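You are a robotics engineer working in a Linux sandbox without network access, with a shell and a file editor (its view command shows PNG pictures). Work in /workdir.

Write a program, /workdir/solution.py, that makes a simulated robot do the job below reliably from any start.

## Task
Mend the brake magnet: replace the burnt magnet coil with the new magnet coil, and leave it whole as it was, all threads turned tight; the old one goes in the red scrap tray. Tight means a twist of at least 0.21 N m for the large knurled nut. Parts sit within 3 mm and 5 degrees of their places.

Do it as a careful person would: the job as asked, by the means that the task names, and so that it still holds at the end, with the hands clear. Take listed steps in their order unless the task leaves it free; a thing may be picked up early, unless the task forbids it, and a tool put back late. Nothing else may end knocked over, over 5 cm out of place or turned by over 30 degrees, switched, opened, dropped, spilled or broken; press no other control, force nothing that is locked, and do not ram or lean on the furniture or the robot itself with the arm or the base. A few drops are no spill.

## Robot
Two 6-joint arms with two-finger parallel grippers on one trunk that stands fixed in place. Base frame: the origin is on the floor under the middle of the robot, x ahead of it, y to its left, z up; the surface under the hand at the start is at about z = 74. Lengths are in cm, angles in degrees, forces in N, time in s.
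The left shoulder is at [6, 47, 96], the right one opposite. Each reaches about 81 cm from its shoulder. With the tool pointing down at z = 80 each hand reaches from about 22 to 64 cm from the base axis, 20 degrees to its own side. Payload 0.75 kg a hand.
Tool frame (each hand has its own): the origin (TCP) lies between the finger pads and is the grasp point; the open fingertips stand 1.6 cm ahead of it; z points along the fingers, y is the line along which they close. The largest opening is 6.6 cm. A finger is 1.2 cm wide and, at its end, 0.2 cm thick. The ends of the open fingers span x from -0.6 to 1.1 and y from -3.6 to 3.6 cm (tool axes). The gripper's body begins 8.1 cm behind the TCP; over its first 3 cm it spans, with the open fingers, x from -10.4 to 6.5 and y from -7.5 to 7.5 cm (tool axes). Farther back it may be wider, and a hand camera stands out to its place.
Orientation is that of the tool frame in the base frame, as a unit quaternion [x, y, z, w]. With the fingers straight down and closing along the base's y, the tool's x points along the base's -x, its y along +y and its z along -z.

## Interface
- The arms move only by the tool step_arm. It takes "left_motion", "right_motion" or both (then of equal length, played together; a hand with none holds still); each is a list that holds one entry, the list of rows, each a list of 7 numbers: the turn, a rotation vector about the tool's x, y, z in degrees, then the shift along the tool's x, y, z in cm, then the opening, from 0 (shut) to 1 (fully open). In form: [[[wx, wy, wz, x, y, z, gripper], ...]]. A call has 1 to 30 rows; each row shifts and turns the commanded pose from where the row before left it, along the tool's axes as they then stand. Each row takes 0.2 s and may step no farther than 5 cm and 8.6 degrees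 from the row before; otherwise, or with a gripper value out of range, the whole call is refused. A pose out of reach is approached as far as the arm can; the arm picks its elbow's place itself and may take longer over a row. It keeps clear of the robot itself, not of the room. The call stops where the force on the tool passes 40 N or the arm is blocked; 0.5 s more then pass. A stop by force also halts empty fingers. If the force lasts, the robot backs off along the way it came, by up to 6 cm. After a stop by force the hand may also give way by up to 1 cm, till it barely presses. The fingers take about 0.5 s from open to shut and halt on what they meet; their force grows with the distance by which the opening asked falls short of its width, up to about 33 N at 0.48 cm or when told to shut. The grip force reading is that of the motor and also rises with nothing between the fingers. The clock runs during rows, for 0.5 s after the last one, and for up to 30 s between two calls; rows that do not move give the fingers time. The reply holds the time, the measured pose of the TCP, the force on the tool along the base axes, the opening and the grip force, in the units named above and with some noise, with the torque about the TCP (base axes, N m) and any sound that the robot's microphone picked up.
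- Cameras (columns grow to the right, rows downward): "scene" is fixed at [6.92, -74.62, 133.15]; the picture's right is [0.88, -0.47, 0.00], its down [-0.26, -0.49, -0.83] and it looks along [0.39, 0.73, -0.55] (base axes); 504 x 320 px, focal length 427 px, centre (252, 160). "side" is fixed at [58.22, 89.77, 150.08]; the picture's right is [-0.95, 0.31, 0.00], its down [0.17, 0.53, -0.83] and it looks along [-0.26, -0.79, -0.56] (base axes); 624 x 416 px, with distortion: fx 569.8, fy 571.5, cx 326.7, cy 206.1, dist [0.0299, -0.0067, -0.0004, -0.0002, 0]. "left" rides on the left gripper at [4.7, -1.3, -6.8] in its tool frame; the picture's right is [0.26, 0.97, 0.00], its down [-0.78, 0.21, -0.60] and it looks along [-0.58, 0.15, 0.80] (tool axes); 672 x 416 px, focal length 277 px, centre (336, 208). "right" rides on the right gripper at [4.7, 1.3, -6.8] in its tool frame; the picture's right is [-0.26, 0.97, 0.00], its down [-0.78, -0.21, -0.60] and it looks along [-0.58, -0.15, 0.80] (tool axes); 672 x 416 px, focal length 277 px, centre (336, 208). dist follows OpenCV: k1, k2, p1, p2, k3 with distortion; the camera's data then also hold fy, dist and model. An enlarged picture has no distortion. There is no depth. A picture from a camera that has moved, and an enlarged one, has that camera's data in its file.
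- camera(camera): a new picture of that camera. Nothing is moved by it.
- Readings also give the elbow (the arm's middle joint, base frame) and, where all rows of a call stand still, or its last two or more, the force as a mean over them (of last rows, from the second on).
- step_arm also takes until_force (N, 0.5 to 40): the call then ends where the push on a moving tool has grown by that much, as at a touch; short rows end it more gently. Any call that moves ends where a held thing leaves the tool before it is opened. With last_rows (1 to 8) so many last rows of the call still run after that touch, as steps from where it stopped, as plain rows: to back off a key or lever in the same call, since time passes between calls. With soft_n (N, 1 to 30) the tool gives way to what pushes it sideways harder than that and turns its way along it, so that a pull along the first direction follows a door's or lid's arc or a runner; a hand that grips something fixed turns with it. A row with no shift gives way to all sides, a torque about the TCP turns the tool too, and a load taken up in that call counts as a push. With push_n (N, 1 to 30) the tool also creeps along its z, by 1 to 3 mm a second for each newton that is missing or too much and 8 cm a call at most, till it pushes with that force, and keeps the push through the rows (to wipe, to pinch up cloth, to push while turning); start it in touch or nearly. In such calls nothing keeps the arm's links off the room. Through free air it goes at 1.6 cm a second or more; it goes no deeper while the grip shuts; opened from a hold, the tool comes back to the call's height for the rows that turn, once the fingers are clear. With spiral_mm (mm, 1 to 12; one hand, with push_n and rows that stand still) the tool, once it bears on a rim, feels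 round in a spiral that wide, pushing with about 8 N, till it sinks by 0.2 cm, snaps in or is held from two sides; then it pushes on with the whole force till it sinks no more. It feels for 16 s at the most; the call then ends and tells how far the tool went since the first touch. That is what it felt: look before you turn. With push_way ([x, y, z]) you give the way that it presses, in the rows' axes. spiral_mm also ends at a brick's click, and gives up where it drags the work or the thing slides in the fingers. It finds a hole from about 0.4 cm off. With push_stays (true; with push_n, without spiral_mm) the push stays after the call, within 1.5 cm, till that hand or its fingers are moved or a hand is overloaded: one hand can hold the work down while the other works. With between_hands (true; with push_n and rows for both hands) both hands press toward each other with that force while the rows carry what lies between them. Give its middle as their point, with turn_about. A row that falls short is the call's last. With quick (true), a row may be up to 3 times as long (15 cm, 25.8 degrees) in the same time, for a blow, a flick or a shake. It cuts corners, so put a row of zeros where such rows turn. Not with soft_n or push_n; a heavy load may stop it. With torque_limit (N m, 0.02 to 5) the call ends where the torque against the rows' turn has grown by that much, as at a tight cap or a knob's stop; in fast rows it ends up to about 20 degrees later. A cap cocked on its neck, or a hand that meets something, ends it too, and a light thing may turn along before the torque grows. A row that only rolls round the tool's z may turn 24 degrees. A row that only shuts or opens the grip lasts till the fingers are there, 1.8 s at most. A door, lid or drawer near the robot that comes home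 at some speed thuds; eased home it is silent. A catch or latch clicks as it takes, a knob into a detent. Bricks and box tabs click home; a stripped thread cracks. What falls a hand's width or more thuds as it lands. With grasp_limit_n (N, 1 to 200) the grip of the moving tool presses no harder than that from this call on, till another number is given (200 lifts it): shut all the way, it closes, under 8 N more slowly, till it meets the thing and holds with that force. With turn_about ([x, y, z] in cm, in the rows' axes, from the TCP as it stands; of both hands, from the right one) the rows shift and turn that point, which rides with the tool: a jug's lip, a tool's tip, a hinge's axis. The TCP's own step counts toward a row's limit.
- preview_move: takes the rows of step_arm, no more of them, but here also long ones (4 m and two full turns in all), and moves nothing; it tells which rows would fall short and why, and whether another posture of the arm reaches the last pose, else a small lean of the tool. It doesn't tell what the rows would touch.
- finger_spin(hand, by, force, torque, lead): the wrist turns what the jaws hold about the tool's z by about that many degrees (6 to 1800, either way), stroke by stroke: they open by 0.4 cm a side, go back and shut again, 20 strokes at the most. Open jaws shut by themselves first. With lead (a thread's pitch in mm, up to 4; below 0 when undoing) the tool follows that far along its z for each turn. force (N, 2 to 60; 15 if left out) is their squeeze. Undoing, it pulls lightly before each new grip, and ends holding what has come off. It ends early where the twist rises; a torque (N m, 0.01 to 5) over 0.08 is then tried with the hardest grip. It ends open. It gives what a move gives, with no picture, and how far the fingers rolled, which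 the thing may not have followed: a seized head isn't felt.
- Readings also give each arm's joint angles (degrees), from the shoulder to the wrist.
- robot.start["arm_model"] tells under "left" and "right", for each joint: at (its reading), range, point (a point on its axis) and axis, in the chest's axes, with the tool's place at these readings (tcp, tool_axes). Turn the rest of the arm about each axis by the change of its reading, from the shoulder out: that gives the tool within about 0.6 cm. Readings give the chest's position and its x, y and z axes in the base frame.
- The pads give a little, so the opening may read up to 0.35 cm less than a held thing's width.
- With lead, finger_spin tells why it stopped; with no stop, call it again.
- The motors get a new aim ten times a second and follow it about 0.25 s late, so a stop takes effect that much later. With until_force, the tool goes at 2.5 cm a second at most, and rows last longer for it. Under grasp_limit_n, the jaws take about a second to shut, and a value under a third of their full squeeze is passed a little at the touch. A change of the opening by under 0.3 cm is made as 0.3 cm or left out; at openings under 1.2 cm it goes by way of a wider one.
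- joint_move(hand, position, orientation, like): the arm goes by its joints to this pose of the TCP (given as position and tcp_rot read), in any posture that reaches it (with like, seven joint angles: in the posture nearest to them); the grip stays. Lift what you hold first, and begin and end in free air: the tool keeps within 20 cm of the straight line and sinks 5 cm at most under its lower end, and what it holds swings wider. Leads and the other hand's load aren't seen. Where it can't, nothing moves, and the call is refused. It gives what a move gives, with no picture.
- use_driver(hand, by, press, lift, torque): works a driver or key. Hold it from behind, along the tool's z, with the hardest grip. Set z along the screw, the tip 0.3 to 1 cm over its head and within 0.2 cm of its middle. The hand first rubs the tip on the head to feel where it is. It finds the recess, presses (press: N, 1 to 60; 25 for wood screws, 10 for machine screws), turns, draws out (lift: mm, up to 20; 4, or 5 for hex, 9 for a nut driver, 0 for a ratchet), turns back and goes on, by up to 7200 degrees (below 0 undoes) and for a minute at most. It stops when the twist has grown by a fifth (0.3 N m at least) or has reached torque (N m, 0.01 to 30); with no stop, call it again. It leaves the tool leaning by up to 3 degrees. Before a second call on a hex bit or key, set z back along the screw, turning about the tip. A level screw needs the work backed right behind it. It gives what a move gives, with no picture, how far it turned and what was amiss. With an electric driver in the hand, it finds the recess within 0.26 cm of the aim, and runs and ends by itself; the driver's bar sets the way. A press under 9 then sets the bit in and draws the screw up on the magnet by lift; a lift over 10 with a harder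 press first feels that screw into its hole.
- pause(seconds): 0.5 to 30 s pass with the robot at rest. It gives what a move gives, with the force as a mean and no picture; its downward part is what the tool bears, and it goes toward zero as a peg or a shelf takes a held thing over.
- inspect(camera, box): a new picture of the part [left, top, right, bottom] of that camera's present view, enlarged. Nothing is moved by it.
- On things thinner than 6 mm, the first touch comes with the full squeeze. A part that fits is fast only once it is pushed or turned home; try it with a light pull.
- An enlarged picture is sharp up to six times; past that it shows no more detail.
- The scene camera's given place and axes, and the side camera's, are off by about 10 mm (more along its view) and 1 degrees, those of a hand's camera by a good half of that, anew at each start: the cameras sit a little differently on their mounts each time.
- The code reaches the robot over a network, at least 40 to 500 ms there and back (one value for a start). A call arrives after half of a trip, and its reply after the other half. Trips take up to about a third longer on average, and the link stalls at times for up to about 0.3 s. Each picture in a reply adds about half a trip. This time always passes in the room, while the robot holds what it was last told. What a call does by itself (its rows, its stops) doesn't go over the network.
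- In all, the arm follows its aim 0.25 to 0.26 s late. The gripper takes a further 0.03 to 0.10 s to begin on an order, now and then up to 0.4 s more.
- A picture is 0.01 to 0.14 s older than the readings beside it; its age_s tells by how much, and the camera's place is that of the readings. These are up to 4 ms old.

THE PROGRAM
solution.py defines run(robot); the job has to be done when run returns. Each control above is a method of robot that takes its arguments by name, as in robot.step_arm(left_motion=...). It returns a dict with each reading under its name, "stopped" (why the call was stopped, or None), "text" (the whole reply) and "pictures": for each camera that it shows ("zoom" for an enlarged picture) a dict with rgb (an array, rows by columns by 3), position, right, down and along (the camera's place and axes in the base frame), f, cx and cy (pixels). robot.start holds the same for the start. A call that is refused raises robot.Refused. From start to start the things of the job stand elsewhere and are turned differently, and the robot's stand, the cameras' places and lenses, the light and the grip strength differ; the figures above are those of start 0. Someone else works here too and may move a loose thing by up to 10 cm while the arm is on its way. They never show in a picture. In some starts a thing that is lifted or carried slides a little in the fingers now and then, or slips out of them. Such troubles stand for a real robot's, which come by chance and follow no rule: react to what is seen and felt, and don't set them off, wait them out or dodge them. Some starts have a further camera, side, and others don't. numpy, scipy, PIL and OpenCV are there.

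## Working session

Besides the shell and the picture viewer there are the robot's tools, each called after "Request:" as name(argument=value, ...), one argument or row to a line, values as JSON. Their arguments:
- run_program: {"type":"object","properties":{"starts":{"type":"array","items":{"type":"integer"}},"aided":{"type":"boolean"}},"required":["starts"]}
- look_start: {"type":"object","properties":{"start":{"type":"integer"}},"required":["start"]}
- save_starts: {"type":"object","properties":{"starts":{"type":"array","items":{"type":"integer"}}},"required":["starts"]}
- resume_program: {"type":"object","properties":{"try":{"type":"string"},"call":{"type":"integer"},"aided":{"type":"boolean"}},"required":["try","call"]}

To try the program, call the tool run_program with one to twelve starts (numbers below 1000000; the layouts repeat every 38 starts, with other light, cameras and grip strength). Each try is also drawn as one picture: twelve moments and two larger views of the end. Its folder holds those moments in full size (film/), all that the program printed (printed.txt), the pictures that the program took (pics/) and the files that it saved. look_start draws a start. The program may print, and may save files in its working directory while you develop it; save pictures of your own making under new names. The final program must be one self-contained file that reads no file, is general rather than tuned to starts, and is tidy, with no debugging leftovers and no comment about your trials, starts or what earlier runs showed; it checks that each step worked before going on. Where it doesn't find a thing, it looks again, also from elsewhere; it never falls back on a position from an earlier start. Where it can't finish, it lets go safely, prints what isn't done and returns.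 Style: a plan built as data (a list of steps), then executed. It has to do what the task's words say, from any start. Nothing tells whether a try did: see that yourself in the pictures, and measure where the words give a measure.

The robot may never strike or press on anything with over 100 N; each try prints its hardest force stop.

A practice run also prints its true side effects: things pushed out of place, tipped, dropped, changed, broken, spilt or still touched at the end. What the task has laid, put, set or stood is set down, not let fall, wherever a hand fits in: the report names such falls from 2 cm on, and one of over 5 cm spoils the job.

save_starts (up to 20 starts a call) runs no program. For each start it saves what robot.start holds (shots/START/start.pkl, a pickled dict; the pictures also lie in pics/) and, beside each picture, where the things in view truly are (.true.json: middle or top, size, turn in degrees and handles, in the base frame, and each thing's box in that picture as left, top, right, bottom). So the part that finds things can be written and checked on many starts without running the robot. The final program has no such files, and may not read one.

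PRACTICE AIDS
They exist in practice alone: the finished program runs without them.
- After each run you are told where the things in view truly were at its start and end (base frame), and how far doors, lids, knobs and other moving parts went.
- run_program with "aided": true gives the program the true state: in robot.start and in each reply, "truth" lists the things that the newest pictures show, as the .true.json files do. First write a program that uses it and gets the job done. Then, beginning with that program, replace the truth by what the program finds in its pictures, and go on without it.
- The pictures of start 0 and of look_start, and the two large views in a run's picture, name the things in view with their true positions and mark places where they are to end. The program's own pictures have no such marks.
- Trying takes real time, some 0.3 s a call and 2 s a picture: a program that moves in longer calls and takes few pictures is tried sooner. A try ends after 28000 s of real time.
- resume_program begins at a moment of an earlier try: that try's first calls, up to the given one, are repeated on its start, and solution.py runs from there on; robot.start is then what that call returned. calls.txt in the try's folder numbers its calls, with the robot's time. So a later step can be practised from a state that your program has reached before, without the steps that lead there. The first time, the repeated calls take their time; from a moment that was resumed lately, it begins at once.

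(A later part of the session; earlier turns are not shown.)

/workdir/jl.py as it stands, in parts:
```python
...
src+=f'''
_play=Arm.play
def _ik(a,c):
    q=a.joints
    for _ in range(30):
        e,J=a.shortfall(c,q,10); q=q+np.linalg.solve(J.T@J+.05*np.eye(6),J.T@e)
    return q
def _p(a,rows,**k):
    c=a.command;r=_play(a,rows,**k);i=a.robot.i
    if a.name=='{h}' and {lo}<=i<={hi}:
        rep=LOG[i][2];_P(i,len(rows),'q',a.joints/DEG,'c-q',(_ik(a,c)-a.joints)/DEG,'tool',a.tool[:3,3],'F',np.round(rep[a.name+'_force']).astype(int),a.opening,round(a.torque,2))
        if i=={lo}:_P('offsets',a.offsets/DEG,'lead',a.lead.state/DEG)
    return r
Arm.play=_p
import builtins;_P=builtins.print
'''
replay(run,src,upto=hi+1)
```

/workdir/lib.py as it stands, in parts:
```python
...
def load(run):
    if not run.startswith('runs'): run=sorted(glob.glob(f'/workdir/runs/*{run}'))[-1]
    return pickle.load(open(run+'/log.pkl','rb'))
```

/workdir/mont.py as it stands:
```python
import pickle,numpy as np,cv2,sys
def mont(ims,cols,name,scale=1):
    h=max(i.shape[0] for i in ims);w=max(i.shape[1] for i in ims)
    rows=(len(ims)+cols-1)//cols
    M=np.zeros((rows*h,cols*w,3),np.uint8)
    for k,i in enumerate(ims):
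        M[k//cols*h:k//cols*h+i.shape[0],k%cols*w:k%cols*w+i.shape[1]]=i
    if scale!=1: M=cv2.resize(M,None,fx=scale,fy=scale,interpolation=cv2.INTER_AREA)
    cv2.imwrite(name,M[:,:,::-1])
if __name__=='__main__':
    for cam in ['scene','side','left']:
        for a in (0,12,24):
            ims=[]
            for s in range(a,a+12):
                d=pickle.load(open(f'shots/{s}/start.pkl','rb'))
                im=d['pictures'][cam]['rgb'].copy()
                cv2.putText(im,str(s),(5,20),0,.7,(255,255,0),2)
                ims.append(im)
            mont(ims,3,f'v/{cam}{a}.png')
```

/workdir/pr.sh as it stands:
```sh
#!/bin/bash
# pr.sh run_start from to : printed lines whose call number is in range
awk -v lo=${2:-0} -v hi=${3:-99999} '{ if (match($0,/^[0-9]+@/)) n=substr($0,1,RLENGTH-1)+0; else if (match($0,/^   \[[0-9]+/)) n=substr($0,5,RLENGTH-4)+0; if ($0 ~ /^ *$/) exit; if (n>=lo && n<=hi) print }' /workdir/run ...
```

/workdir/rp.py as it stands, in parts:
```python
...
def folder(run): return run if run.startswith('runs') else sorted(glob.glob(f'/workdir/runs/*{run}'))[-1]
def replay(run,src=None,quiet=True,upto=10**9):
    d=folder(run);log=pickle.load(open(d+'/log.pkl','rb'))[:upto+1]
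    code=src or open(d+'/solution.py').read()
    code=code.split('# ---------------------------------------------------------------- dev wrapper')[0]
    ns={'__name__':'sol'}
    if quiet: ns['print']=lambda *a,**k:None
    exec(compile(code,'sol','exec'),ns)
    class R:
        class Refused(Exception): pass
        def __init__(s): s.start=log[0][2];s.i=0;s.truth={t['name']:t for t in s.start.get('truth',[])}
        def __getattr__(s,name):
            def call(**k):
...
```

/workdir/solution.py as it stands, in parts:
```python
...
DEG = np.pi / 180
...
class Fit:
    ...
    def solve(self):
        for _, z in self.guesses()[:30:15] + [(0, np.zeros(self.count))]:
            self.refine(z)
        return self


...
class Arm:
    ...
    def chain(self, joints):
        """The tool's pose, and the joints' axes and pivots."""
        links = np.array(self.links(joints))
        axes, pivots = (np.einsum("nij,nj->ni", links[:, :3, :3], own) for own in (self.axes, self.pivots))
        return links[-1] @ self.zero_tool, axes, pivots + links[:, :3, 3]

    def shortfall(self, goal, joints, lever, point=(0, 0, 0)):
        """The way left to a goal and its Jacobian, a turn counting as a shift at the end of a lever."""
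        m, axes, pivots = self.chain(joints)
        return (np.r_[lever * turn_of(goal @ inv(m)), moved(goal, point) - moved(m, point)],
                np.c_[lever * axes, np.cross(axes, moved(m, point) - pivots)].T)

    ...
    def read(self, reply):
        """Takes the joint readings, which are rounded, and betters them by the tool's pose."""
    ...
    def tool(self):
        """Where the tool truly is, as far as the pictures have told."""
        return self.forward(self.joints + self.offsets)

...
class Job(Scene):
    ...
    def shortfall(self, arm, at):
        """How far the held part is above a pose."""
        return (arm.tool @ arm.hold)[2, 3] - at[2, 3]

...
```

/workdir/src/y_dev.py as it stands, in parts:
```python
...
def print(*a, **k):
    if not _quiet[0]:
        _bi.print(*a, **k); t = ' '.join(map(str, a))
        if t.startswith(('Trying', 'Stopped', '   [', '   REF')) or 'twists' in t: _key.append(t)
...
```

```bash
cd /workdir && ./pr.sh 024_start11 0 260 230 | cut -c1-230 | head -150
```

```text
13@21 spot magnet frame l True m0.72/0.72/905 [ 43.83   3.48  74.  ] y48.6 t0 T[46.3, 4.2, 78.7] -39.0 0
13@21 spot magnet frame r True m0.82/0.82/968 [ 46.68   3.49  74.  ] y47.9 t0 T[46.3, 4.2, 78.7] -39.0 0
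13@21 spot magnet frame l True m0.70/0.70/874 [ 44.9   3.1  74. ] y50.6 t0 T[46.3, 4.2, 78.7] -39.0 0
13@21 spot magnet frame l True m0.76/0.76/902 [ 45.2   3.3  74. ] y51.9 t0 T[46.3, 4.2, 78.7] -39.0 0
16@38 spot magnet frame l True m0.70/0.70/637 [ 45.22   2.73  74.  ] y53.5 t0 T[46.3, 4.2, 78.7] -39.0 0
16@38 spot scrap tray l True m0.81/0.81/432 [ 47.81  25.9   75.5 ] y-178.9 t0 T[49.5, 27.0, 75.5] -90.0 0
16@38 spot new coil r True m0.65/0.65/262 [ 51.89 -12.96  76.51] y-0.0 t0 T[52.3, -13.1, 76.5] -135.0 0
Done: look over the bench
16@38 next_leg ===== knurled nut > bench left pinch 0 lean -0 turn -105 efforts 8.4 0.1 tilt 0 [ 37.5  43.5]
18@53 confirm magnet frame l 1 m0.79/0.79/544 [ 45.25   2.84  74.  ] y52.2 t0 T[46.3, 4.2, 78.7] -39.0 0
20@55 confirm magnet frame l 1 m0.61/0.61/503 [ 45.27   2.85  74.  ] y52.1 t0 T[46.3, 4.2, 78.7] -39.0 0
43@121 comes_off False z 85.61
50@134 comes_off True z 86.85
55@143 check_hold [-0.04  0.01  2.38] lean -4.3 rel [ 27.33  30.56   3.19] tilt 3.9 yaw -52.0 T[37.8, 44.3, 78.0] 145.0 2
58@147 lower True to 0.00 rel [ 27.4   30.88   0.15] tilt 0.7 yaw -52.3
61@150 confirm knurled nut l 1 m0.53/0.53/106 [ 37.64  43.46  75.3 ] y-0.2 t0 T[37.5, 44.5, 75.0] 145.0 0
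Done: take off the nut
61@150 next_leg ===== yoke plate > bench left pinch 0 lean -14 turn 0 efforts 6.4 1.3 tilt 0 [ 49.5  45. ]
63@156 confirm magnet frame l 1 m0.68/0.68/512 [ 45.4    2.77  74.  ] y51.7 t0 T[46.3, 4.2, 78.7] -39.0 0
65@158 confirm magnet frame l 1 m0.64/0.64/303 [ 45.32   2.73  74.  ] y51.8 t0 T[46.3, 4.2, 78.7] -39.0 0
71@170 check_hold [-0.14  0.    1.92] lean -13.8 rel [ 36.89  21.65   3.89] tilt 0.8 yaw 127.8 T[49.2, 46.5, 78.1] 89.0 0
74@175 lower False to 0.00 rel [ 36.9   21.33   0.3 ] tilt 0.8 yaw 127.9
77@178 confirm yoke plate l 1 m0.82/0.82/106 [ 49.69  44.87  74.52] y179.5 t0 T[49.4, 46.3, 74.5] 89.0 0
Done: take off the yoke plate
77@178 next_leg ===== burnt coil > scrap tray left pinch 0 lean -14 turn -155 efforts 2.4 1.4 tilt 0 
79@183 confirm magnet frame l 1 m0.66/0.66/617 [ 45.24   2.65  74.  ] y51.9 t0 T[46.3, 4.2, 78.7] -39.0 0
81@185 confirm magnet frame l 1 m0.49/0.49/427 [ 45.35   2.69  74.  ] y51.0 t0 T[46.3, 4.2, 78.7] -39.0 0
87@196 check_hold [ 1.07 -0.    4.16] lean -12.1 rel [ 20.75  15.4   11.  ] tilt 5.3 yaw -81.6 T[47.0, 29.9, 87.4] 35.0 7
87@196 confirm scrap tray l 1 m0.94/0.94/169 [ 49.23  25.49  75.5 ] y-179.6 t0 T[49.5, 27.0, 75.5] -90.0 0
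89@199 check_hold [ 1.08 -0.01  4.14] lean -12.2 rel [ 20.1   11.22   4.26] tilt 0.0 yaw -80.8 T[49.6, 26.8, 80.6] 36.0 2
91@203 lower True to 0.40 rel [ 20.2   11.1    0.58] tilt 0.5 yaw -80.8
94@206 confirm burnt coil l 1 m0.57/0.57/212 [ 49.35  25.42  76.91] y-29.7 t0 T[49.7, 26.8, 76.9] 36.0 0
Done: put the burnt coil in the scrap tray
94@206 next_leg ===== new coil > magnet frame right pinch 0 lean -14 turn 30 efforts 1.4 8.4 tilt 0 
97@213 confirm new coil r 1 m0.67/0.67/246 [ 51.89 -12.7   76.51] y-0.0 t0 T[52.3, -13.1, 76.5] -135.0 0
99@215 confirm new coil r 1 m0.48/0.48/246 [ 51.88 -12.68  76.51] y-0.0 t0 T[52.3, -13.1, 76.5] -135.0 0
107@226 check_hold [ 1.29 -0.    4.76] lean -14.6 rel [-2.56  0.26 13.43] tilt 3.5 yaw 0.2 T[44.1, 0.7, 89.9] -114.0 5
107@226 confirm magnet frame r 1 m0.88/0.88/188 [ 45.63   4.31  74.  ] y51.1 t0 T[46.3, 4.2, 78.7] -39.0 0
110@230 check_hold [ 1.28  0.01  4.81] lean -14.8 rel [ 0.06 -0.16 10.51] tilt 4.4 yaw -0.0 T[46.1, 3.8, 87.0] -114.0 3
110@230 confirm magnet frame r 1 m0.74/0.74/164 [ 45.74   4.39  74.  ] y51.3 t0 T[46.3, 4.2, 78.7] -39.0 0
116@237 settle 0.05 miss [ 0.01 -0.12 -0.22]
117@238 lower True to 9.15 rel [ 0.19  0.03  9.28] tilt 4.4 yaw -0.1
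118@240 lower True to 7.41 rel [-0.07 -0.1   7.46] tilt 3.3 yaw -0.1
120@242 lower True to 5.67 rel [ 0.27  0.    5.53] tilt 3.2 yaw -0.1
123@249 lower True to 3.94 rel [ 0.26 -0.03  3.93] tilt 2.9 yaw -0.1
128@264 lower True to 2.20 rel [ 0.29 -0.09  2.32] tilt 2.5 yaw -0.3
131@267 confirm magnet frame r 1 m0.50/0.50/492 [ 45.88   4.5   74.  ] y51.5 t0 T[46.3, 4.2, 78.7] -39.0 0
131@267 check_seat m0.69/0.69/245 [-0.05 -0.01  0.11] [ 0.25  0.68 -0.  ] T[46.3, 4.1, 78.7] -114.0 0
Done: fit the new coil
131@267 next_leg ===== yoke plate > magnet frame left pinch 0 lean -7 turn 0 efforts 0.5 4.2 tilt 0 
134@276 confirm yoke plate l 1 m0.89/0.89/191 [ 49.49  44.93  74.52] y178.9 t0 T[49.4, 46.3, 74.5] 89.0 0
136@278 confirm yoke plate l 1 m0.76/0.76/140 [ 49.59  44.94  74.52] y179.0 t0 T[49.4, 46.3, 74.5] 89.0 0
141@288 check_hold [-0.15  0.04  1.92] lean -6.9 rel [ 1.83 -0.11 13.35] tilt 3.7 yaw 0.1 T[49.1, 8.5, 88.3] -38.0 4
141@288 confirm magnet frame l 0 m0.10/0.05/31 [ 45.88   4.5   74.  ] y51.5 t0 T[46.3, 4.2, 78.7] -39.0 0
144@293 spot magnet frame l False m0.11/0.00/672 at [ 59.21 -11.38  78.71] T[46.3, 4.2, 78.7] -39.0 0
145@293 spot magnet frame l True m0.85/0.85/72 [ 43.47   6.83  74.  ] y142.7 t0 T[46.3, 4.2, 78.7] -39.0 0
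147@300 check_hold [-0.13  0.03  1.91] lean -6.0 rel [  1.97   0.01  13.  ] tilt 3.3 yaw -0.5 T[42.6, 8.9, 88.6] 52.0 1
147@300 confirm magnet frame l 1 m1.00/0.52/31 [ 43.47   6.83  74.  ] y142.8 t0 T[46.3, 4.2, 78.7] -39.0 0
151@305 check_hold [-0.12  0.01  1.88] lean -7.1 rel [-0.03  0.04 10.47] tilt 1.1 yaw 0.6 T[44.2, 7.7, 86.1] 53.0 4
151@305 confirm magnet frame l 1 m0.95/0.95/75 [ 43.47   6.83  74.  ] y142.9 t0 T[46.3, 4.2, 78.7] -39.0 0
157@312 settle 0.05 miss [-0.01  0.07 -0.04]
159@314 lower True to 9.15 rel [-0.04 -0.    8.86] tilt 0.1 yaw 0.2
160@315 lower True to 8.27 rel [-0.08 -0.02  8.38] tilt 0.0 yaw 0.0
165@330 lower False to 7.38 rel [-0.58  0.21  8.15] tilt 1.4 yaw -0.1
167@332 check_hold [-0.15  0.01  1.85] lean -4.5 rel [-0.05  0.04 10.16] tilt 2.5 yaw -0.2 T[44.3, 7.7, 85.6] 53.0 7
167@332 confirm magnet frame l 1 m0.62/0.62/80 [ 43.5    6.64  74.  ] y144.0 t0 T[46.3, 4.2, 78.7] -39.0 0
173@339 settle 0.05 miss [ 0.09 -0.09  0.02]
174@341 lower True to 9.15 rel [-0.15  0.1   9.04] tilt 0.4 yaw -0.0
179@356 lower False to 8.27 rel [-0.23  0.03  8.57] tilt 0.7 yaw -0.1
185@361 check_hold [-0.15  0.01  1.85] lean -4.3 rel [  0.09   0.03  10.19] tilt 0.3 yaw 0.1 T[44.2, 7.4, 85.4] 55.0 5
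185@361 confirm magnet frame l 1 m0.63/0.63/78 [ 43.56   6.43  74.  ] y144.3 t0 T[46.3, 4.2, 78.7] -39.0 0
190@367 settle 0.05 miss [-0.01 -0.    0.07]
191@369 lower True to 9.15 rel [ 0.01 -0.01  9.01] tilt 0.2 yaw 0.0
196@384 lower False to 8.27 rel [-0.39  0.03  8.73] tilt 0.9 yaw 0.0
202@389 check_hold [-1.34  0.01  1.33] lean -48.9 rel [-1.06  0.04 10.65] tilt 44.9 yaw -0.1 T[44.3, 7.1, 85.1] 55.0 5
202@389 confirm magnet frame l 0 m0.17/0.17/342 [ 43.56   6.43  74.  ] y144.3 t0 T[46.3, 4.2, 78.7] -39.0 0
Trying again: the magnet frame is not where it was
204@396 check_hold [-1.32  0.01  1.32] lean -48.9 rel [ 16.64 -34.87   4.74] tilt 23.7 yaw 81.1 T[50.2, 42.6, 77.9] 134.0 21
207@400 settle 0.3 miss [ 0.3   0.21  0.34]
209@402 lower False to 0.89 rel [ 16.43 -34.98   1.29] tilt 23.2 yaw 80.4
214@409 spot yoke plate l True m0.73/0.73/219 [ 46.6   41.39  73.44] y-136.9 t7 STRAY True T[50.2, 42.4, 74.5] 134.0 0
214@409 next_leg ===== yoke plate > bench left pinch 1 lean -0 turn 0 efforts 41.8 1.1 tilt 0 [ 49.5  43.5]
216@420 confirm yoke plate l 1 m0.84/0.84/190 [ 46.95  41.58  74.16] y-137.3 t4 STRAY True T[50.2, 42.4, 74.5] 134.0 0
218@423 confirm yoke plate l 1 m0.65/0.65/189 [ 47.29  41.45  74.16] y-137.2 t3 STRAY True T[50.2, 42.4, 74.5] 134.0 0
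   [225 step_arm t=433.0] stopped in row 9 (left hand): the held thing left the tool; the commanded pose is now the  []
Trying again: stopped in row 9 (left hand): the held thing left the tool
230@439 spot yoke plate l True m0.79/0.79/230 [ 45.42  41.17  73.42] y-145.4 t3 STRAY True T[49.5, 41.6, 74.5] 125.0 0
230@439 next_leg ===== yoke plate > bench left pinch 1 lean -0 turn 0 efforts 40.7 1.1 tilt 0 [ 49.5  43.5]
232@449 confirm yoke plate l 1 m0.88/0.88/230 [ 45.79  41.15  74.03] y-145.8 t4 STRAY True T[49.5, 41.6, 74.5] 125.0 0
234@451 confirm yoke plate l 1 m0.62/0.62/189 [ 46.22  40.88  73.98] y-146.0 t5 STRAY True T[49.5, 41.6, 74.5] 125.0 0
245@468 check_hold [-2.34  0.01  1.96] lean -0.4 rel [ 15.48 -34.76   3.56] tilt 5.3 yaw 34.9 T[52.7, 44.5, 78.5] 91.0 8
247@471 lower True to 0.00 rel [ 15.57 -34.58  -0.21] tilt 0.3 yaw 36.1
250@474 confirm yoke plate l 0 m0.39/0.39/189 [ 49.58  43.58  74.52] y-179.7 t0 T[52.6, 44.6, 74.5] 91.0 0
Trying again: the yoke plate is not where it was
255@479 spot yoke plate l True m0.71/0.71/230 [ 47.86  44.14  73.6 ] y0.6 t8 STRAY True T[52.6, 44.6, 74.5] 91.0 0
255@479 next_leg ===== yoke plate > bench left pinch 0 lean -7 turn 0 efforts 39.5 0.6 tilt 0 [ 49.5  43.5]
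257@488 confirm yoke plate l 1 m0.74/0.74/191 [ 48.36  44.26  73.82] y0.4 t6 STRAY True T[52.6, 44.6, 74.5] 91.0 0
259@490 confirm yoke plate l 1 m0.43/0.43/193 [ 48.44  44.09  73.96] y0.3 t6 STRAY True T[52.6, 44.6, 74.5] 91.0 0
```

```bash
cd /workdir && ls runs | tail -8; ls runs/024_start18 runs/024_start18/film; sed -n 112,128p runs/024_start18/calls.txt | cut -c1-250; python3 - <<'E'
import pickle,numpy as np
log=pickle.load(open('runs/024_start18/log.pkl','rb'))
for i in range(112,126):
    r=log[i][2]
    if 'right_force' in r: print(i,r['time'],r['right_joint angles'],r['right_force'],r['right_ft_torque'],r['right_elbow'],r['left_position'],r['left_elbow'])
print(log[117][2]['text'])
print(log[0][2]['arm_model']['right'])
for t in log[0][2]['truth']: print(t['name'],t['centre'],t.get('size'),t['yaw'])
E
```

```text
023_start11
023_start17
023_start18
023_start25
023_start34
023_start6
024_start11
024_start18
runs/024_start18:
calls.txt
film
film.png
log.pkl
pics
printed.txt
solution.py

runs/024_start18/film:
00_0s.png
01_18s.png
02_73s.png
03_89s.png
04_127s.png
05_153s.png
06_193s.png
07_227s.png
08_287s.png
09_340s.png
10_422s.png
11_479s.png
112 255.9 s step_arm
113 257.2 s step_arm
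114 259.6 s step_arm
115 260.6 s step_arm
116 261.8 s step_arm
117 263.4 s step_arm
118 265.6 s step_arm
119 267.9 s step_arm
120 270.2 s step_arm
121 273.0 s step_arm
122 275.5 s step_arm
123 278.1 s step_arm
124 281.2 s step_arm
125 287.4 s step_arm
126 287.6 s inspect
127 289.5 s step_arm
128 291.0 s step_arm
112 255.9 [57.4, 61.2, 0.0, 42.9, 1.6, 61.5, -1.0] [1.0, 0.6, 3.2] [-0.24, 0.08, 0.05] [21.7, -22.39, 105.19] [26.87, 31.73, 106.47] [0.81, 50.09, 126.0]
113 257.2 [57.4, 61.2, 0.0, 43.1, 1.5, 61.3, -0.8] [-6.5, -9.8, 4.2] [0.3, 0.03, -0.04] [21.7, -22.39, 105.19] [26.86, 31.74, 106.47] [0.81, 50.09, 126.0]
114 259.6 [57.4, 61.1, 0.0, 42.1, 1.4, 63.5, -0.7] [8.9, 12.5, -11.3] [0.14, -0.2, 0.01] [21.69, -22.48, 105.3] [26.85, 31.75, 106.47] [0.81, 50.09, 126.0]
115 260.6 [57.6, 61.0, 0.0, 42.3, 1.2, 63.6, -0.6] [12.1, 19.2, -11.9] [0.2, -0.06, -0.05] [21.59, -22.39, 105.3] [26.84, 31.75, 106.47] [0.81, 50.09, 126.0]
116 261.8 [57.5, 61.0, 0.0, 42.5, 1.3, 63.4, -0.6] [16.3, 26.7, -12.5] [-0.17, 0.05, 0.04] [21.59, -22.39, 105.3] [26.84, 31.75, 106.47] [0.81, 50.09, 126.0]
117 263.4 [57.5, 60.9, 0.0, 41.9, 1.4, 67.2, -0.7] [0.0, -0.2, -1.4] [-0.16, 0.02, 0.01] [21.6, -22.4, 105.39] [26.83, 31.76, 106.46] [0.81, 50.09, 126.0]
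118 265.6 [57.5, 60.9, 0.0, 42.7, 1.3, 68.8, -0.7] [3.3, 3.1, -2.1] [-0.21, 0.06, -0.01] [21.6, -22.4, 105.39] [26.83, 31.76, 106.46] [0.81, 50.09, 126.0]
119 267.9 [57.5, 60.4, 0.0, 43.2, 1.4, 72.3, -0.8] [2.2, 3.8, -3.0] [-0.15, 0.05, -0.01] [21.61, -22.49, 105.59] [26.83, 31.76, 106.46] [0.81, 50.09, 126.0]
120 270.2 [57.5, 59.9, 0.0, 44.1, 1.3, 74.7, -0.7] [3.5, 4.7, -2.1] [-0.16, 0.11, -0.02] [21.61, -22.6, 105.9] [26.83, 31.76, 106.46] [0.81, 50.09, 126.0]
121 273.0 [57.5, 59.6, 0.0, 44.5, 1.2, 77.9, -0.7] [5.8, 8.5, 3.2] [-0.15, 0.09, -0.01] [21.49, -22.59, 106.02] [26.83, 31.76, 106.46] [0.81, 50.09, 126.0]
122 275.5 [57.5, 59.0, 0.0, 44.7, 1.1, 82.5, -0.7] [1.3, 4.4, -2.7] [-0.09, 0.0, 0.03] [21.5, -22.7, 106.41] [26.84, 31.77, 106.46] [0.81, 50.09, 126.0]
123 278.1 [57.5, 58.5, 0.0, 44.6, 1.0, 85.7, -0.7] [2.3, 3.6, -2.8] [-0.09, 0.09, -0.03] [21.39, -22.81, 106.6] [26.84, 31.77, 106.46] [0.81, 50.09, 126.0]
124 281.2 [57.5, 57.6, 0.0, 43.6, 1.0, 91.2, -0.6] [3.3, 4.6, -2.5] [-0.1, 0.1, -0.01] [21.33, -22.92, 106.99] [26.84, 31.77, 106.46] [0.81, 50.09, 126.0]
125 287.4 [-5.1, 5.8, 0.0, 136.1, 26.4, 33.0, -84.2] [0.4, 0.6, -0.3] [0.05, 0.21, 0.09] [14.89, -47.79, 125.2] [26.84, 31.77, 106.46] [0.81, 50.09, 126.0]
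time: 263.4
left_position: [26.83, 31.76, 106.46]
left_tcp_rot: [0.027, 0.997, -0.075, 0.008]
left_force: [1.6, -1.4, 0.9]
left_ft_torque: [0.03, 0.1, -0.06]
left_gripper_width: 6.6
left_gripper_force: 0.1
left_joint angles: [30.8, -22.7, 0.0, 112.2, 7.1, 85.5, 27.4]
left_elbow: [0.81, 50.09, 126.0]
right_position: [38.8, 5.4, 79.04]
right_tcp_rot: [-0.481, 0.872, 0.052, 0.071]
right_force: [0.0, -0.2, -1.4]
right_ft_torque: [-0.16, 0.02, 0.01]
right_gripper_width: 4.94
right_gripper_force: 33.5
right_joint angles: [57.5, 60.9, 0.0, 41.9, 1.4, 67.2, -0.7]
right_elbow: [21.6, -22.4, 105.39]
right joints allow a turn about the tool's z of: [170.0, -170.0]
chest position: [-0.0, 0.0, 96.01]
chest axes: [[1.0, 0.0, 0.0], [0.0, 1.0, 0.0], [0.0, 0.0, 1.0]]
stops so far: 1, the hardest at 40 N
stopped in row 3 (right hand): the force on the tool passed its limit at 40 N (the readings are from after the stop); the commanded pose is now the measured one
{'at': [49.94, 4.39, 0.0, 81.88, 0.0, 94.49, 49.7], 'range': [[-175.0, 175.0], [-104.0, 70.0], [0.0, 0.0], [2.0, 178.0], [-175.0, 175.0], [-105.0, 126.0], [-175.0, 175.0]], 'point': [[6.0, -47.0, -4.81], [6.0, -47.0, 0.0], [6.0, -47.0, 0.0], [11.3, -40.7, 29.46], [24.14, -25.42, 30.76], [30.56, -17.79, 31.41], [30.48, -17.89, 20.94]], 'axis': [[0.0, 0.0, 1.0], [-0.7654, 0.6436, 0.0], [0.0, 0.0, 0.0], [-0.7654, 0.6436, 0.0], [0.6422, 0.7638, 0.0652], [-0.7654, 0.6436, 0.0], [-0.0084, -0.01, -0.9999]], 'slides': [False, False, False, False, False, False, False], 'tcp': [30.4, -17.99, 11.44], 'tool_axes': [[-1.0, -0.0033, 0.0076], [-0.0034, 0.9999, -0.01], [-0.0076, -0.01, -0.9999]]}
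brake magnet frame [42.3, -10.2, 78.7] [13.0, 11.0, 9.5] -91.0
new magnet coil [39.8, 6.4, 76.5] [5.1, 5.1, 5.0] 71.0
yoke plate [43.8, -10.2, 81.8] [4.0, 7.5, 1.1] -91.0
large knurled nut [42.3, -10.2, 83.4] [3.2, 3.0, 2.0] -91.0
burnt magnet coil [42.3, -10.2, 78.7] [5.1, 5.1, 5.0] -91.0Traceback (most recent call last):
  File "<stdin>", line 8, in <module>
KeyError: 'centre'
```

```bash
cd /workdir && python3 rp.py 024_start11 141 151
```

```text
[141, 144, 145, 147, 151]
```

View /workdir/v/a.png

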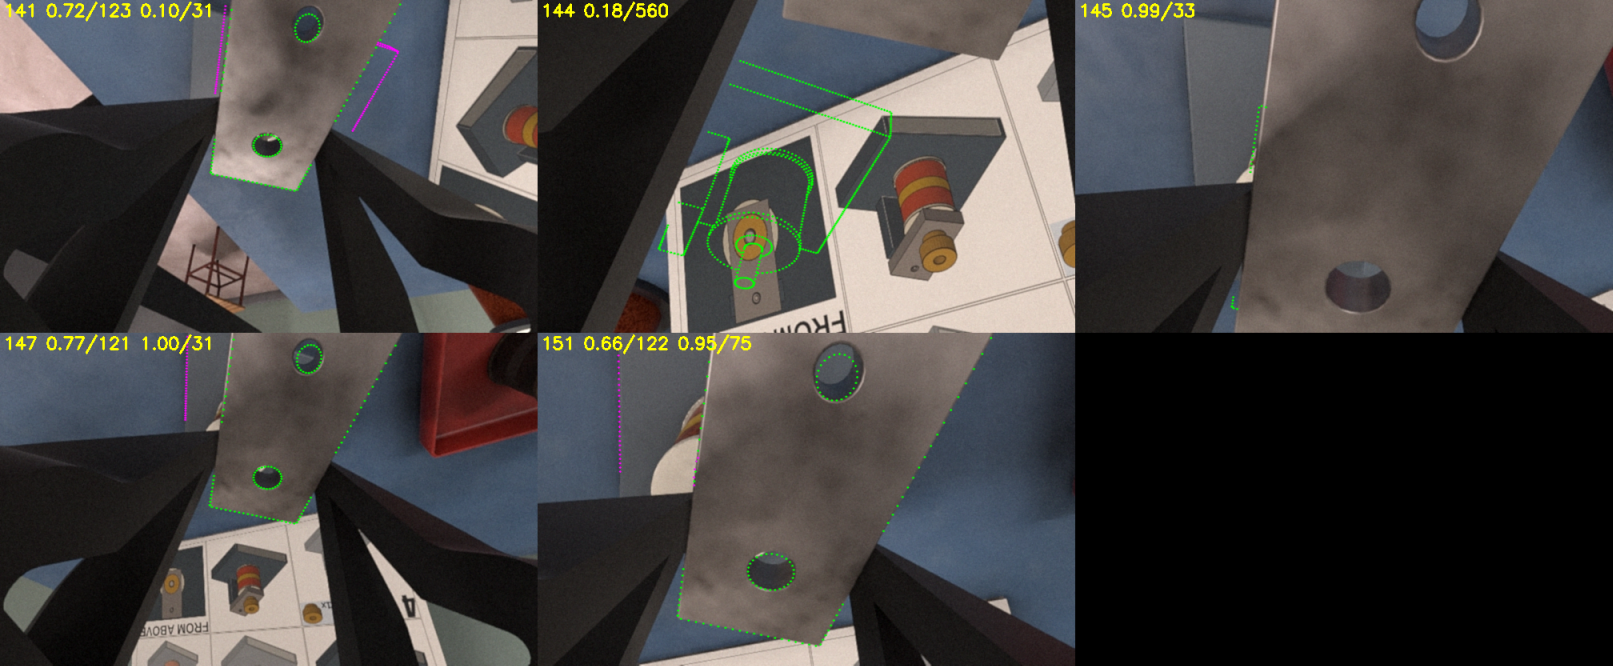

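View /workdir/runs/024_start18/film.png

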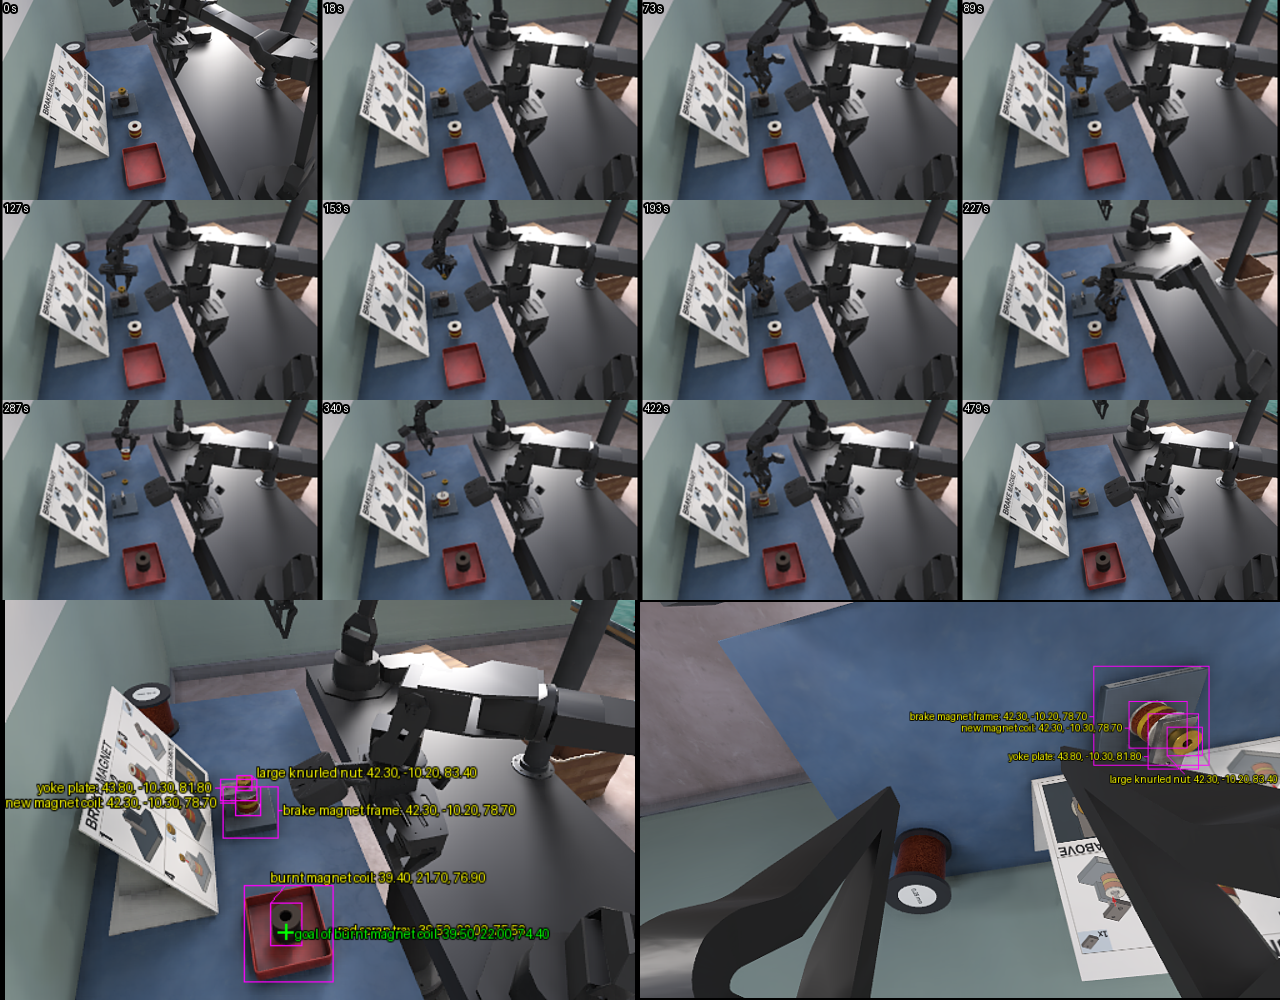

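```bash
cd /workdir && cat > jt.py <<'E'
# jt.py run hand lo hi : joint torques from the wrench reading
from rp import *
run,h,lo,hi=sys.argv[1],sys.argv[2],int(sys.argv[3]),int(sys.argv[4])
np.set_printoptions(precision=1,suppress=True,linewidth=220,sign=' ',floatmode='fixed')
src=open(folder(run)+'/solution.py').read().split('# ---------------------------------------------------------------- dev wrapper')[0]
src+=f'''
_play=Arm.play
def _ik(a,c):
    q=a.joints
    for _ in range(30):
        e,J=a.shortfall(c,q,10); q=q+np.linalg.solve(J.T@J+.05*np.eye(6),J.T@e)
    return q
def _p(a,rows,**k):
    c=a.command;r=_play(a,rows,**k);i=a.robot.i
    if a.name=='{h}' and {lo}<=i<={hi}:
        rep=LOG[i][2];m,ax,pv=a.chain(a.joints)
        tau=np.cross(ax,m[:3,3]-pv)@np.array(rep[a.name+'_force'])/100+ax@np.array(rep[a.name+'_ft_torque'])
        _P(i,len(rows),'q',a.joints/DEG,'c-q',np.clip((_ik(a,c)-a.joints)/DEG,-99,99),'tau',tau,'d %.0f z %.1f'%(norm(a.tool[:2,3]-a.shoulder[:2]),a.tool[2,3]),a.held and a.held.name)
    return r
Arm.play=_p
import builtins;_P=builtins.print
'''
replay(run,src,upto=hi+1)
E
(python3 jt.py 024_start18 right 104 150 > /tmp/a.txt &) ; python3 jt.py 024_start11 right 96 130 > /tmp/b.txt; sleep 5; cat /tmp/a.txt; echo; cat /tmp/b.txt
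```

```text
96 12 q [37.7 38.1 68.2 -5.0 68.5  9.3] c-q [ 0.1  0.4 -0.1 -0.5  0.3  0.3] tau [-0.1 -0.6  0.7  0.0  0.9  0.0] d 54 z 88.6 None
98 5 q [38.3 45.1 69.5 -6.3 52.7 10.9] c-q [ 0.0  0.3  0.3 -0.7 -0.5  0.3] tau [ 0.0 -0.2  1.0  0.1  1.0  0.0] d 57 z 81.3 None
100 2 q [38.3 45.2 69.6 -6.7 52.0 10.7] c-q [-0.2 -0.6  0.3 -0.6 -0.3  0.2] tau [-0.3 -0.2 -1.6 -0.1 -1.1  0.0] d 57 z 81.2 None
101 3 q [38.3 47.8 70.3 -6.7 48.1 10.8] c-q [-0.2  0.4  0.3 -0.7 -0.2  0.6] tau [-0.3 -1.9 -1.0 -0.2  0.0 -0.0] d 57 z 78.5 None
102 2 q [38.2 47.8 70.3 -6.7 48.1 10.9] c-q [-0.1  0.4  0.3 -0.7 -0.2  0.5] tau [-0.1 -0.6  1.6  0.1  1.2  0.0] d 57 z 78.5 None
103 7 q [38.2 47.0 69.4 -6.7 50.6 10.8] c-q [-0.1 -2.3 -0.3 -0.5 -0.0  0.1] tau [ 0.6  5.0  1.8  0.2 -0.4 -0.0] d 57 z 79.6 new coil
104 2 q [38.2 46.9 69.4 -6.3 50.6 10.7] c-q [-0.1 -2.2  0.4 -0.7 -0.3  0.2] tau [ 0.7  3.1 -0.4  0.1 -1.5 -0.1] d 57 z 79.7 new coil
105 2 q [38.1 46.6 69.8 -6.7 50.4 10.9] c-q [-0.0 -2.2  0.2 -0.7 -0.2  0.2] tau [ 0.6  2.6 -2.3  0.2 -2.6  0.0] d 57 z 79.8 new coil
106 12 q [52.8 52.9 32.7 -4.6 83.5  2.9] c-q [-0.2 -1.0  1.5 -0.2 -1.4 -0.1] tau [-0.5  4.3  5.0 -0.0  3.5 -0.0] d 61 z 92.4 new coil
108 4 q [53.0 55.0 34.8 -4.6 70.8  3.3] c-q [ 0.0 -0.4  0.5 -0.4 -0.5  0.3] tau [-0.2  2.5  3.0  0.1  2.2  0.0] d 65 z 90.0 new coil
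109 2 q [53.0 55.5 34.8 -4.5 70.8  3.3] c-q [ 0.2 -0.4  0.7 -0.4 -0.7  0.4] tau [ 0.1  2.4  2.6  0.0  1.7 -0.0] d 65 z 89.5 new coil
111 2 q [53.1 56.2 34.8 -4.5 70.3  3.4] c-q [-0.1 -0.6  0.8  0.1 -0.7 -0.2] tau [-0.5  3.1  3.7 -0.1  2.5 -0.0] d 65 z 88.8 new coil
112 2 q [52.9 56.3 34.0 -4.0 71.0  3.1] c-q [-0.1 -1.3  1.7 -0.2 -1.5 -0.0] tau [-0.0  1.9  1.4  0.1  0.7  0.0] d 65 z 89.1 new coil
113 2 q [53.0 56.4 34.0 -4.2 70.8  3.3] c-q [ 0.1 -2.2  2.0 -0.3 -1.5  0.2] tau [-0.1  3.1  1.9  0.0  0.4  0.0] d 65 z 89.1 new coil
114 2 q [53.0 56.3 34.2 -3.7 70.5  2.8] c-q [-0.0 -2.1  2.0 -0.5 -1.4  0.3] tau [ 0.5  0.6 -1.4  0.0 -2.0 -0.0] d 65 z 89.1 new coil
115 2 q [53.0 56.1 35.9 -4.2 69.5  3.3] c-q [-0.0 -1.9  0.5 -0.3 -0.4  0.2] tau [ 0.1  1.1 -2.0  0.0 -2.9  0.0] d 65 z 88.3 new coil
116 2 q [53.0 56.2 35.4 -4.2 69.9  3.2] c-q [-0.0 -0.8  0.2 -0.0 -0.4 -0.1] tau [-0.0  3.8  3.5  0.0  2.1 -0.0] d 65 z 88.5 new coil
117 3 q [53.0 56.9 34.7 -4.0 69.6  3.3] c-q [-0.0 -0.7  0.7 -0.2 -0.7 -0.1] tau [-0.0  4.4  5.1  0.1  3.6 -0.0] d 65 z 88.2 new coil
118 5 q [53.0 58.1 35.5 -4.2 68.7  3.3] c-q [-0.0 -0.2  0.6 -0.2 -0.7 -0.1] tau [-0.3  1.7  1.8 -0.0  1.2  0.0] d 65 z 86.4 new coil
119 4 q [53.0 60.1 34.2 -4.2 68.1  3.2] c-q [-0.1 -0.6  1.2 -0.0 -1.2 -0.1] tau [-0.5  2.6  3.6 -0.2  2.9 -0.0] d 65 z 85.1 new coil
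120 2 q [53.1 60.5 34.5 -4.2 67.5  3.3] c-q [-0.1 -0.8  1.6 -0.0 -0.7 -0.2] tau [-0.1  3.4  3.4  0.0  2.0  0.0] d 65 z 84.5 new coil
121 4 q [53.0 61.1 35.4 -4.1 66.0  3.2] c-q [-0.2  0.1  0.7 -0.1 -0.3 -0.0] tau [ 0.4 -0.2 -0.4  0.1 -0.3 -0.0] d 65 z 83.4 new coil
122 2 q [53.0 61.8 34.5 -4.1 66.4  3.2] c-q [-0.1 -0.4  0.8 -0.2 -0.5  0.1] tau [-0.2  3.4  4.0 -0.0  2.8 -0.0] d 65 z 83.1 new coil
123 18 q [53.0 61.8 35.0 -4.2 66.0  3.3] c-q [-0.1 -1.7  0.7 -0.0 -0.1 -0.1] tau [ 0.5  0.2 -3.2  0.0 -3.8 -0.0] d 65 z 82.9 new coil
124 6 q [53.0 62.5 35.9 -4.2 64.2  3.3] c-q [-0.0  0.3 -0.2 -0.0  0.2 -0.2] tau [ 0.3 -0.5 -1.0  0.1 -0.8  0.0] d 65 z 81.7 new coil
125 2 q [53.0 62.6 35.8 -4.2 64.2  3.3] c-q [ 0.1  0.4 -0.4 -0.0  0.3 -0.2] tau [-0.5  1.7  2.0 -0.1  1.4  0.0] d 65 z 81.6 new coil
126 18 q [53.0 63.5 34.3 -4.1 65.3  3.5] c-q [-0.1 -1.8  1.4 -0.1 -0.7 -0.3] tau [ 0.6  0.5 -1.7  0.0 -2.3 -0.1] d 65 z 81.4 new coil
127 18 q [53.1 63.6 34.1 -4.4 65.4  3.4] c-q [ 0.0 -1.9  1.6  0.1 -0.8 -0.3] tau [ 0.2  2.0 -0.1 -0.0 -1.2 -0.0] d 65 z 81.4 new coil
128 18 q [53.0 63.5 34.5 -4.1 65.1  3.5] c-q [ 0.1 -1.8  1.2 -0.1 -0.5 -0.3] tau [ 0.7 -1.0 -3.7  0.1 -3.7  0.0] d 65 z 81.3 new coil
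129 2 q [52.9 63.5 34.5 -4.0 65.2  3.1] c-q [ 0.1 -1.8  1.2 -0.2 -0.5 -0.0] tau [ 0.0 -0.3 -2.9 -0.1 -3.3 -0.0] d 65 z 81.3 None
130 6 q [53.0 58.6 35.6 -4.1 67.9  3.4] c-q [-0.1 -1.7  0.5 -0.2 -0.3 -0.1] tau [ 0.9  1.7  0.2  0.3 -0.8  0.0] d 65 z 85.9 None
```

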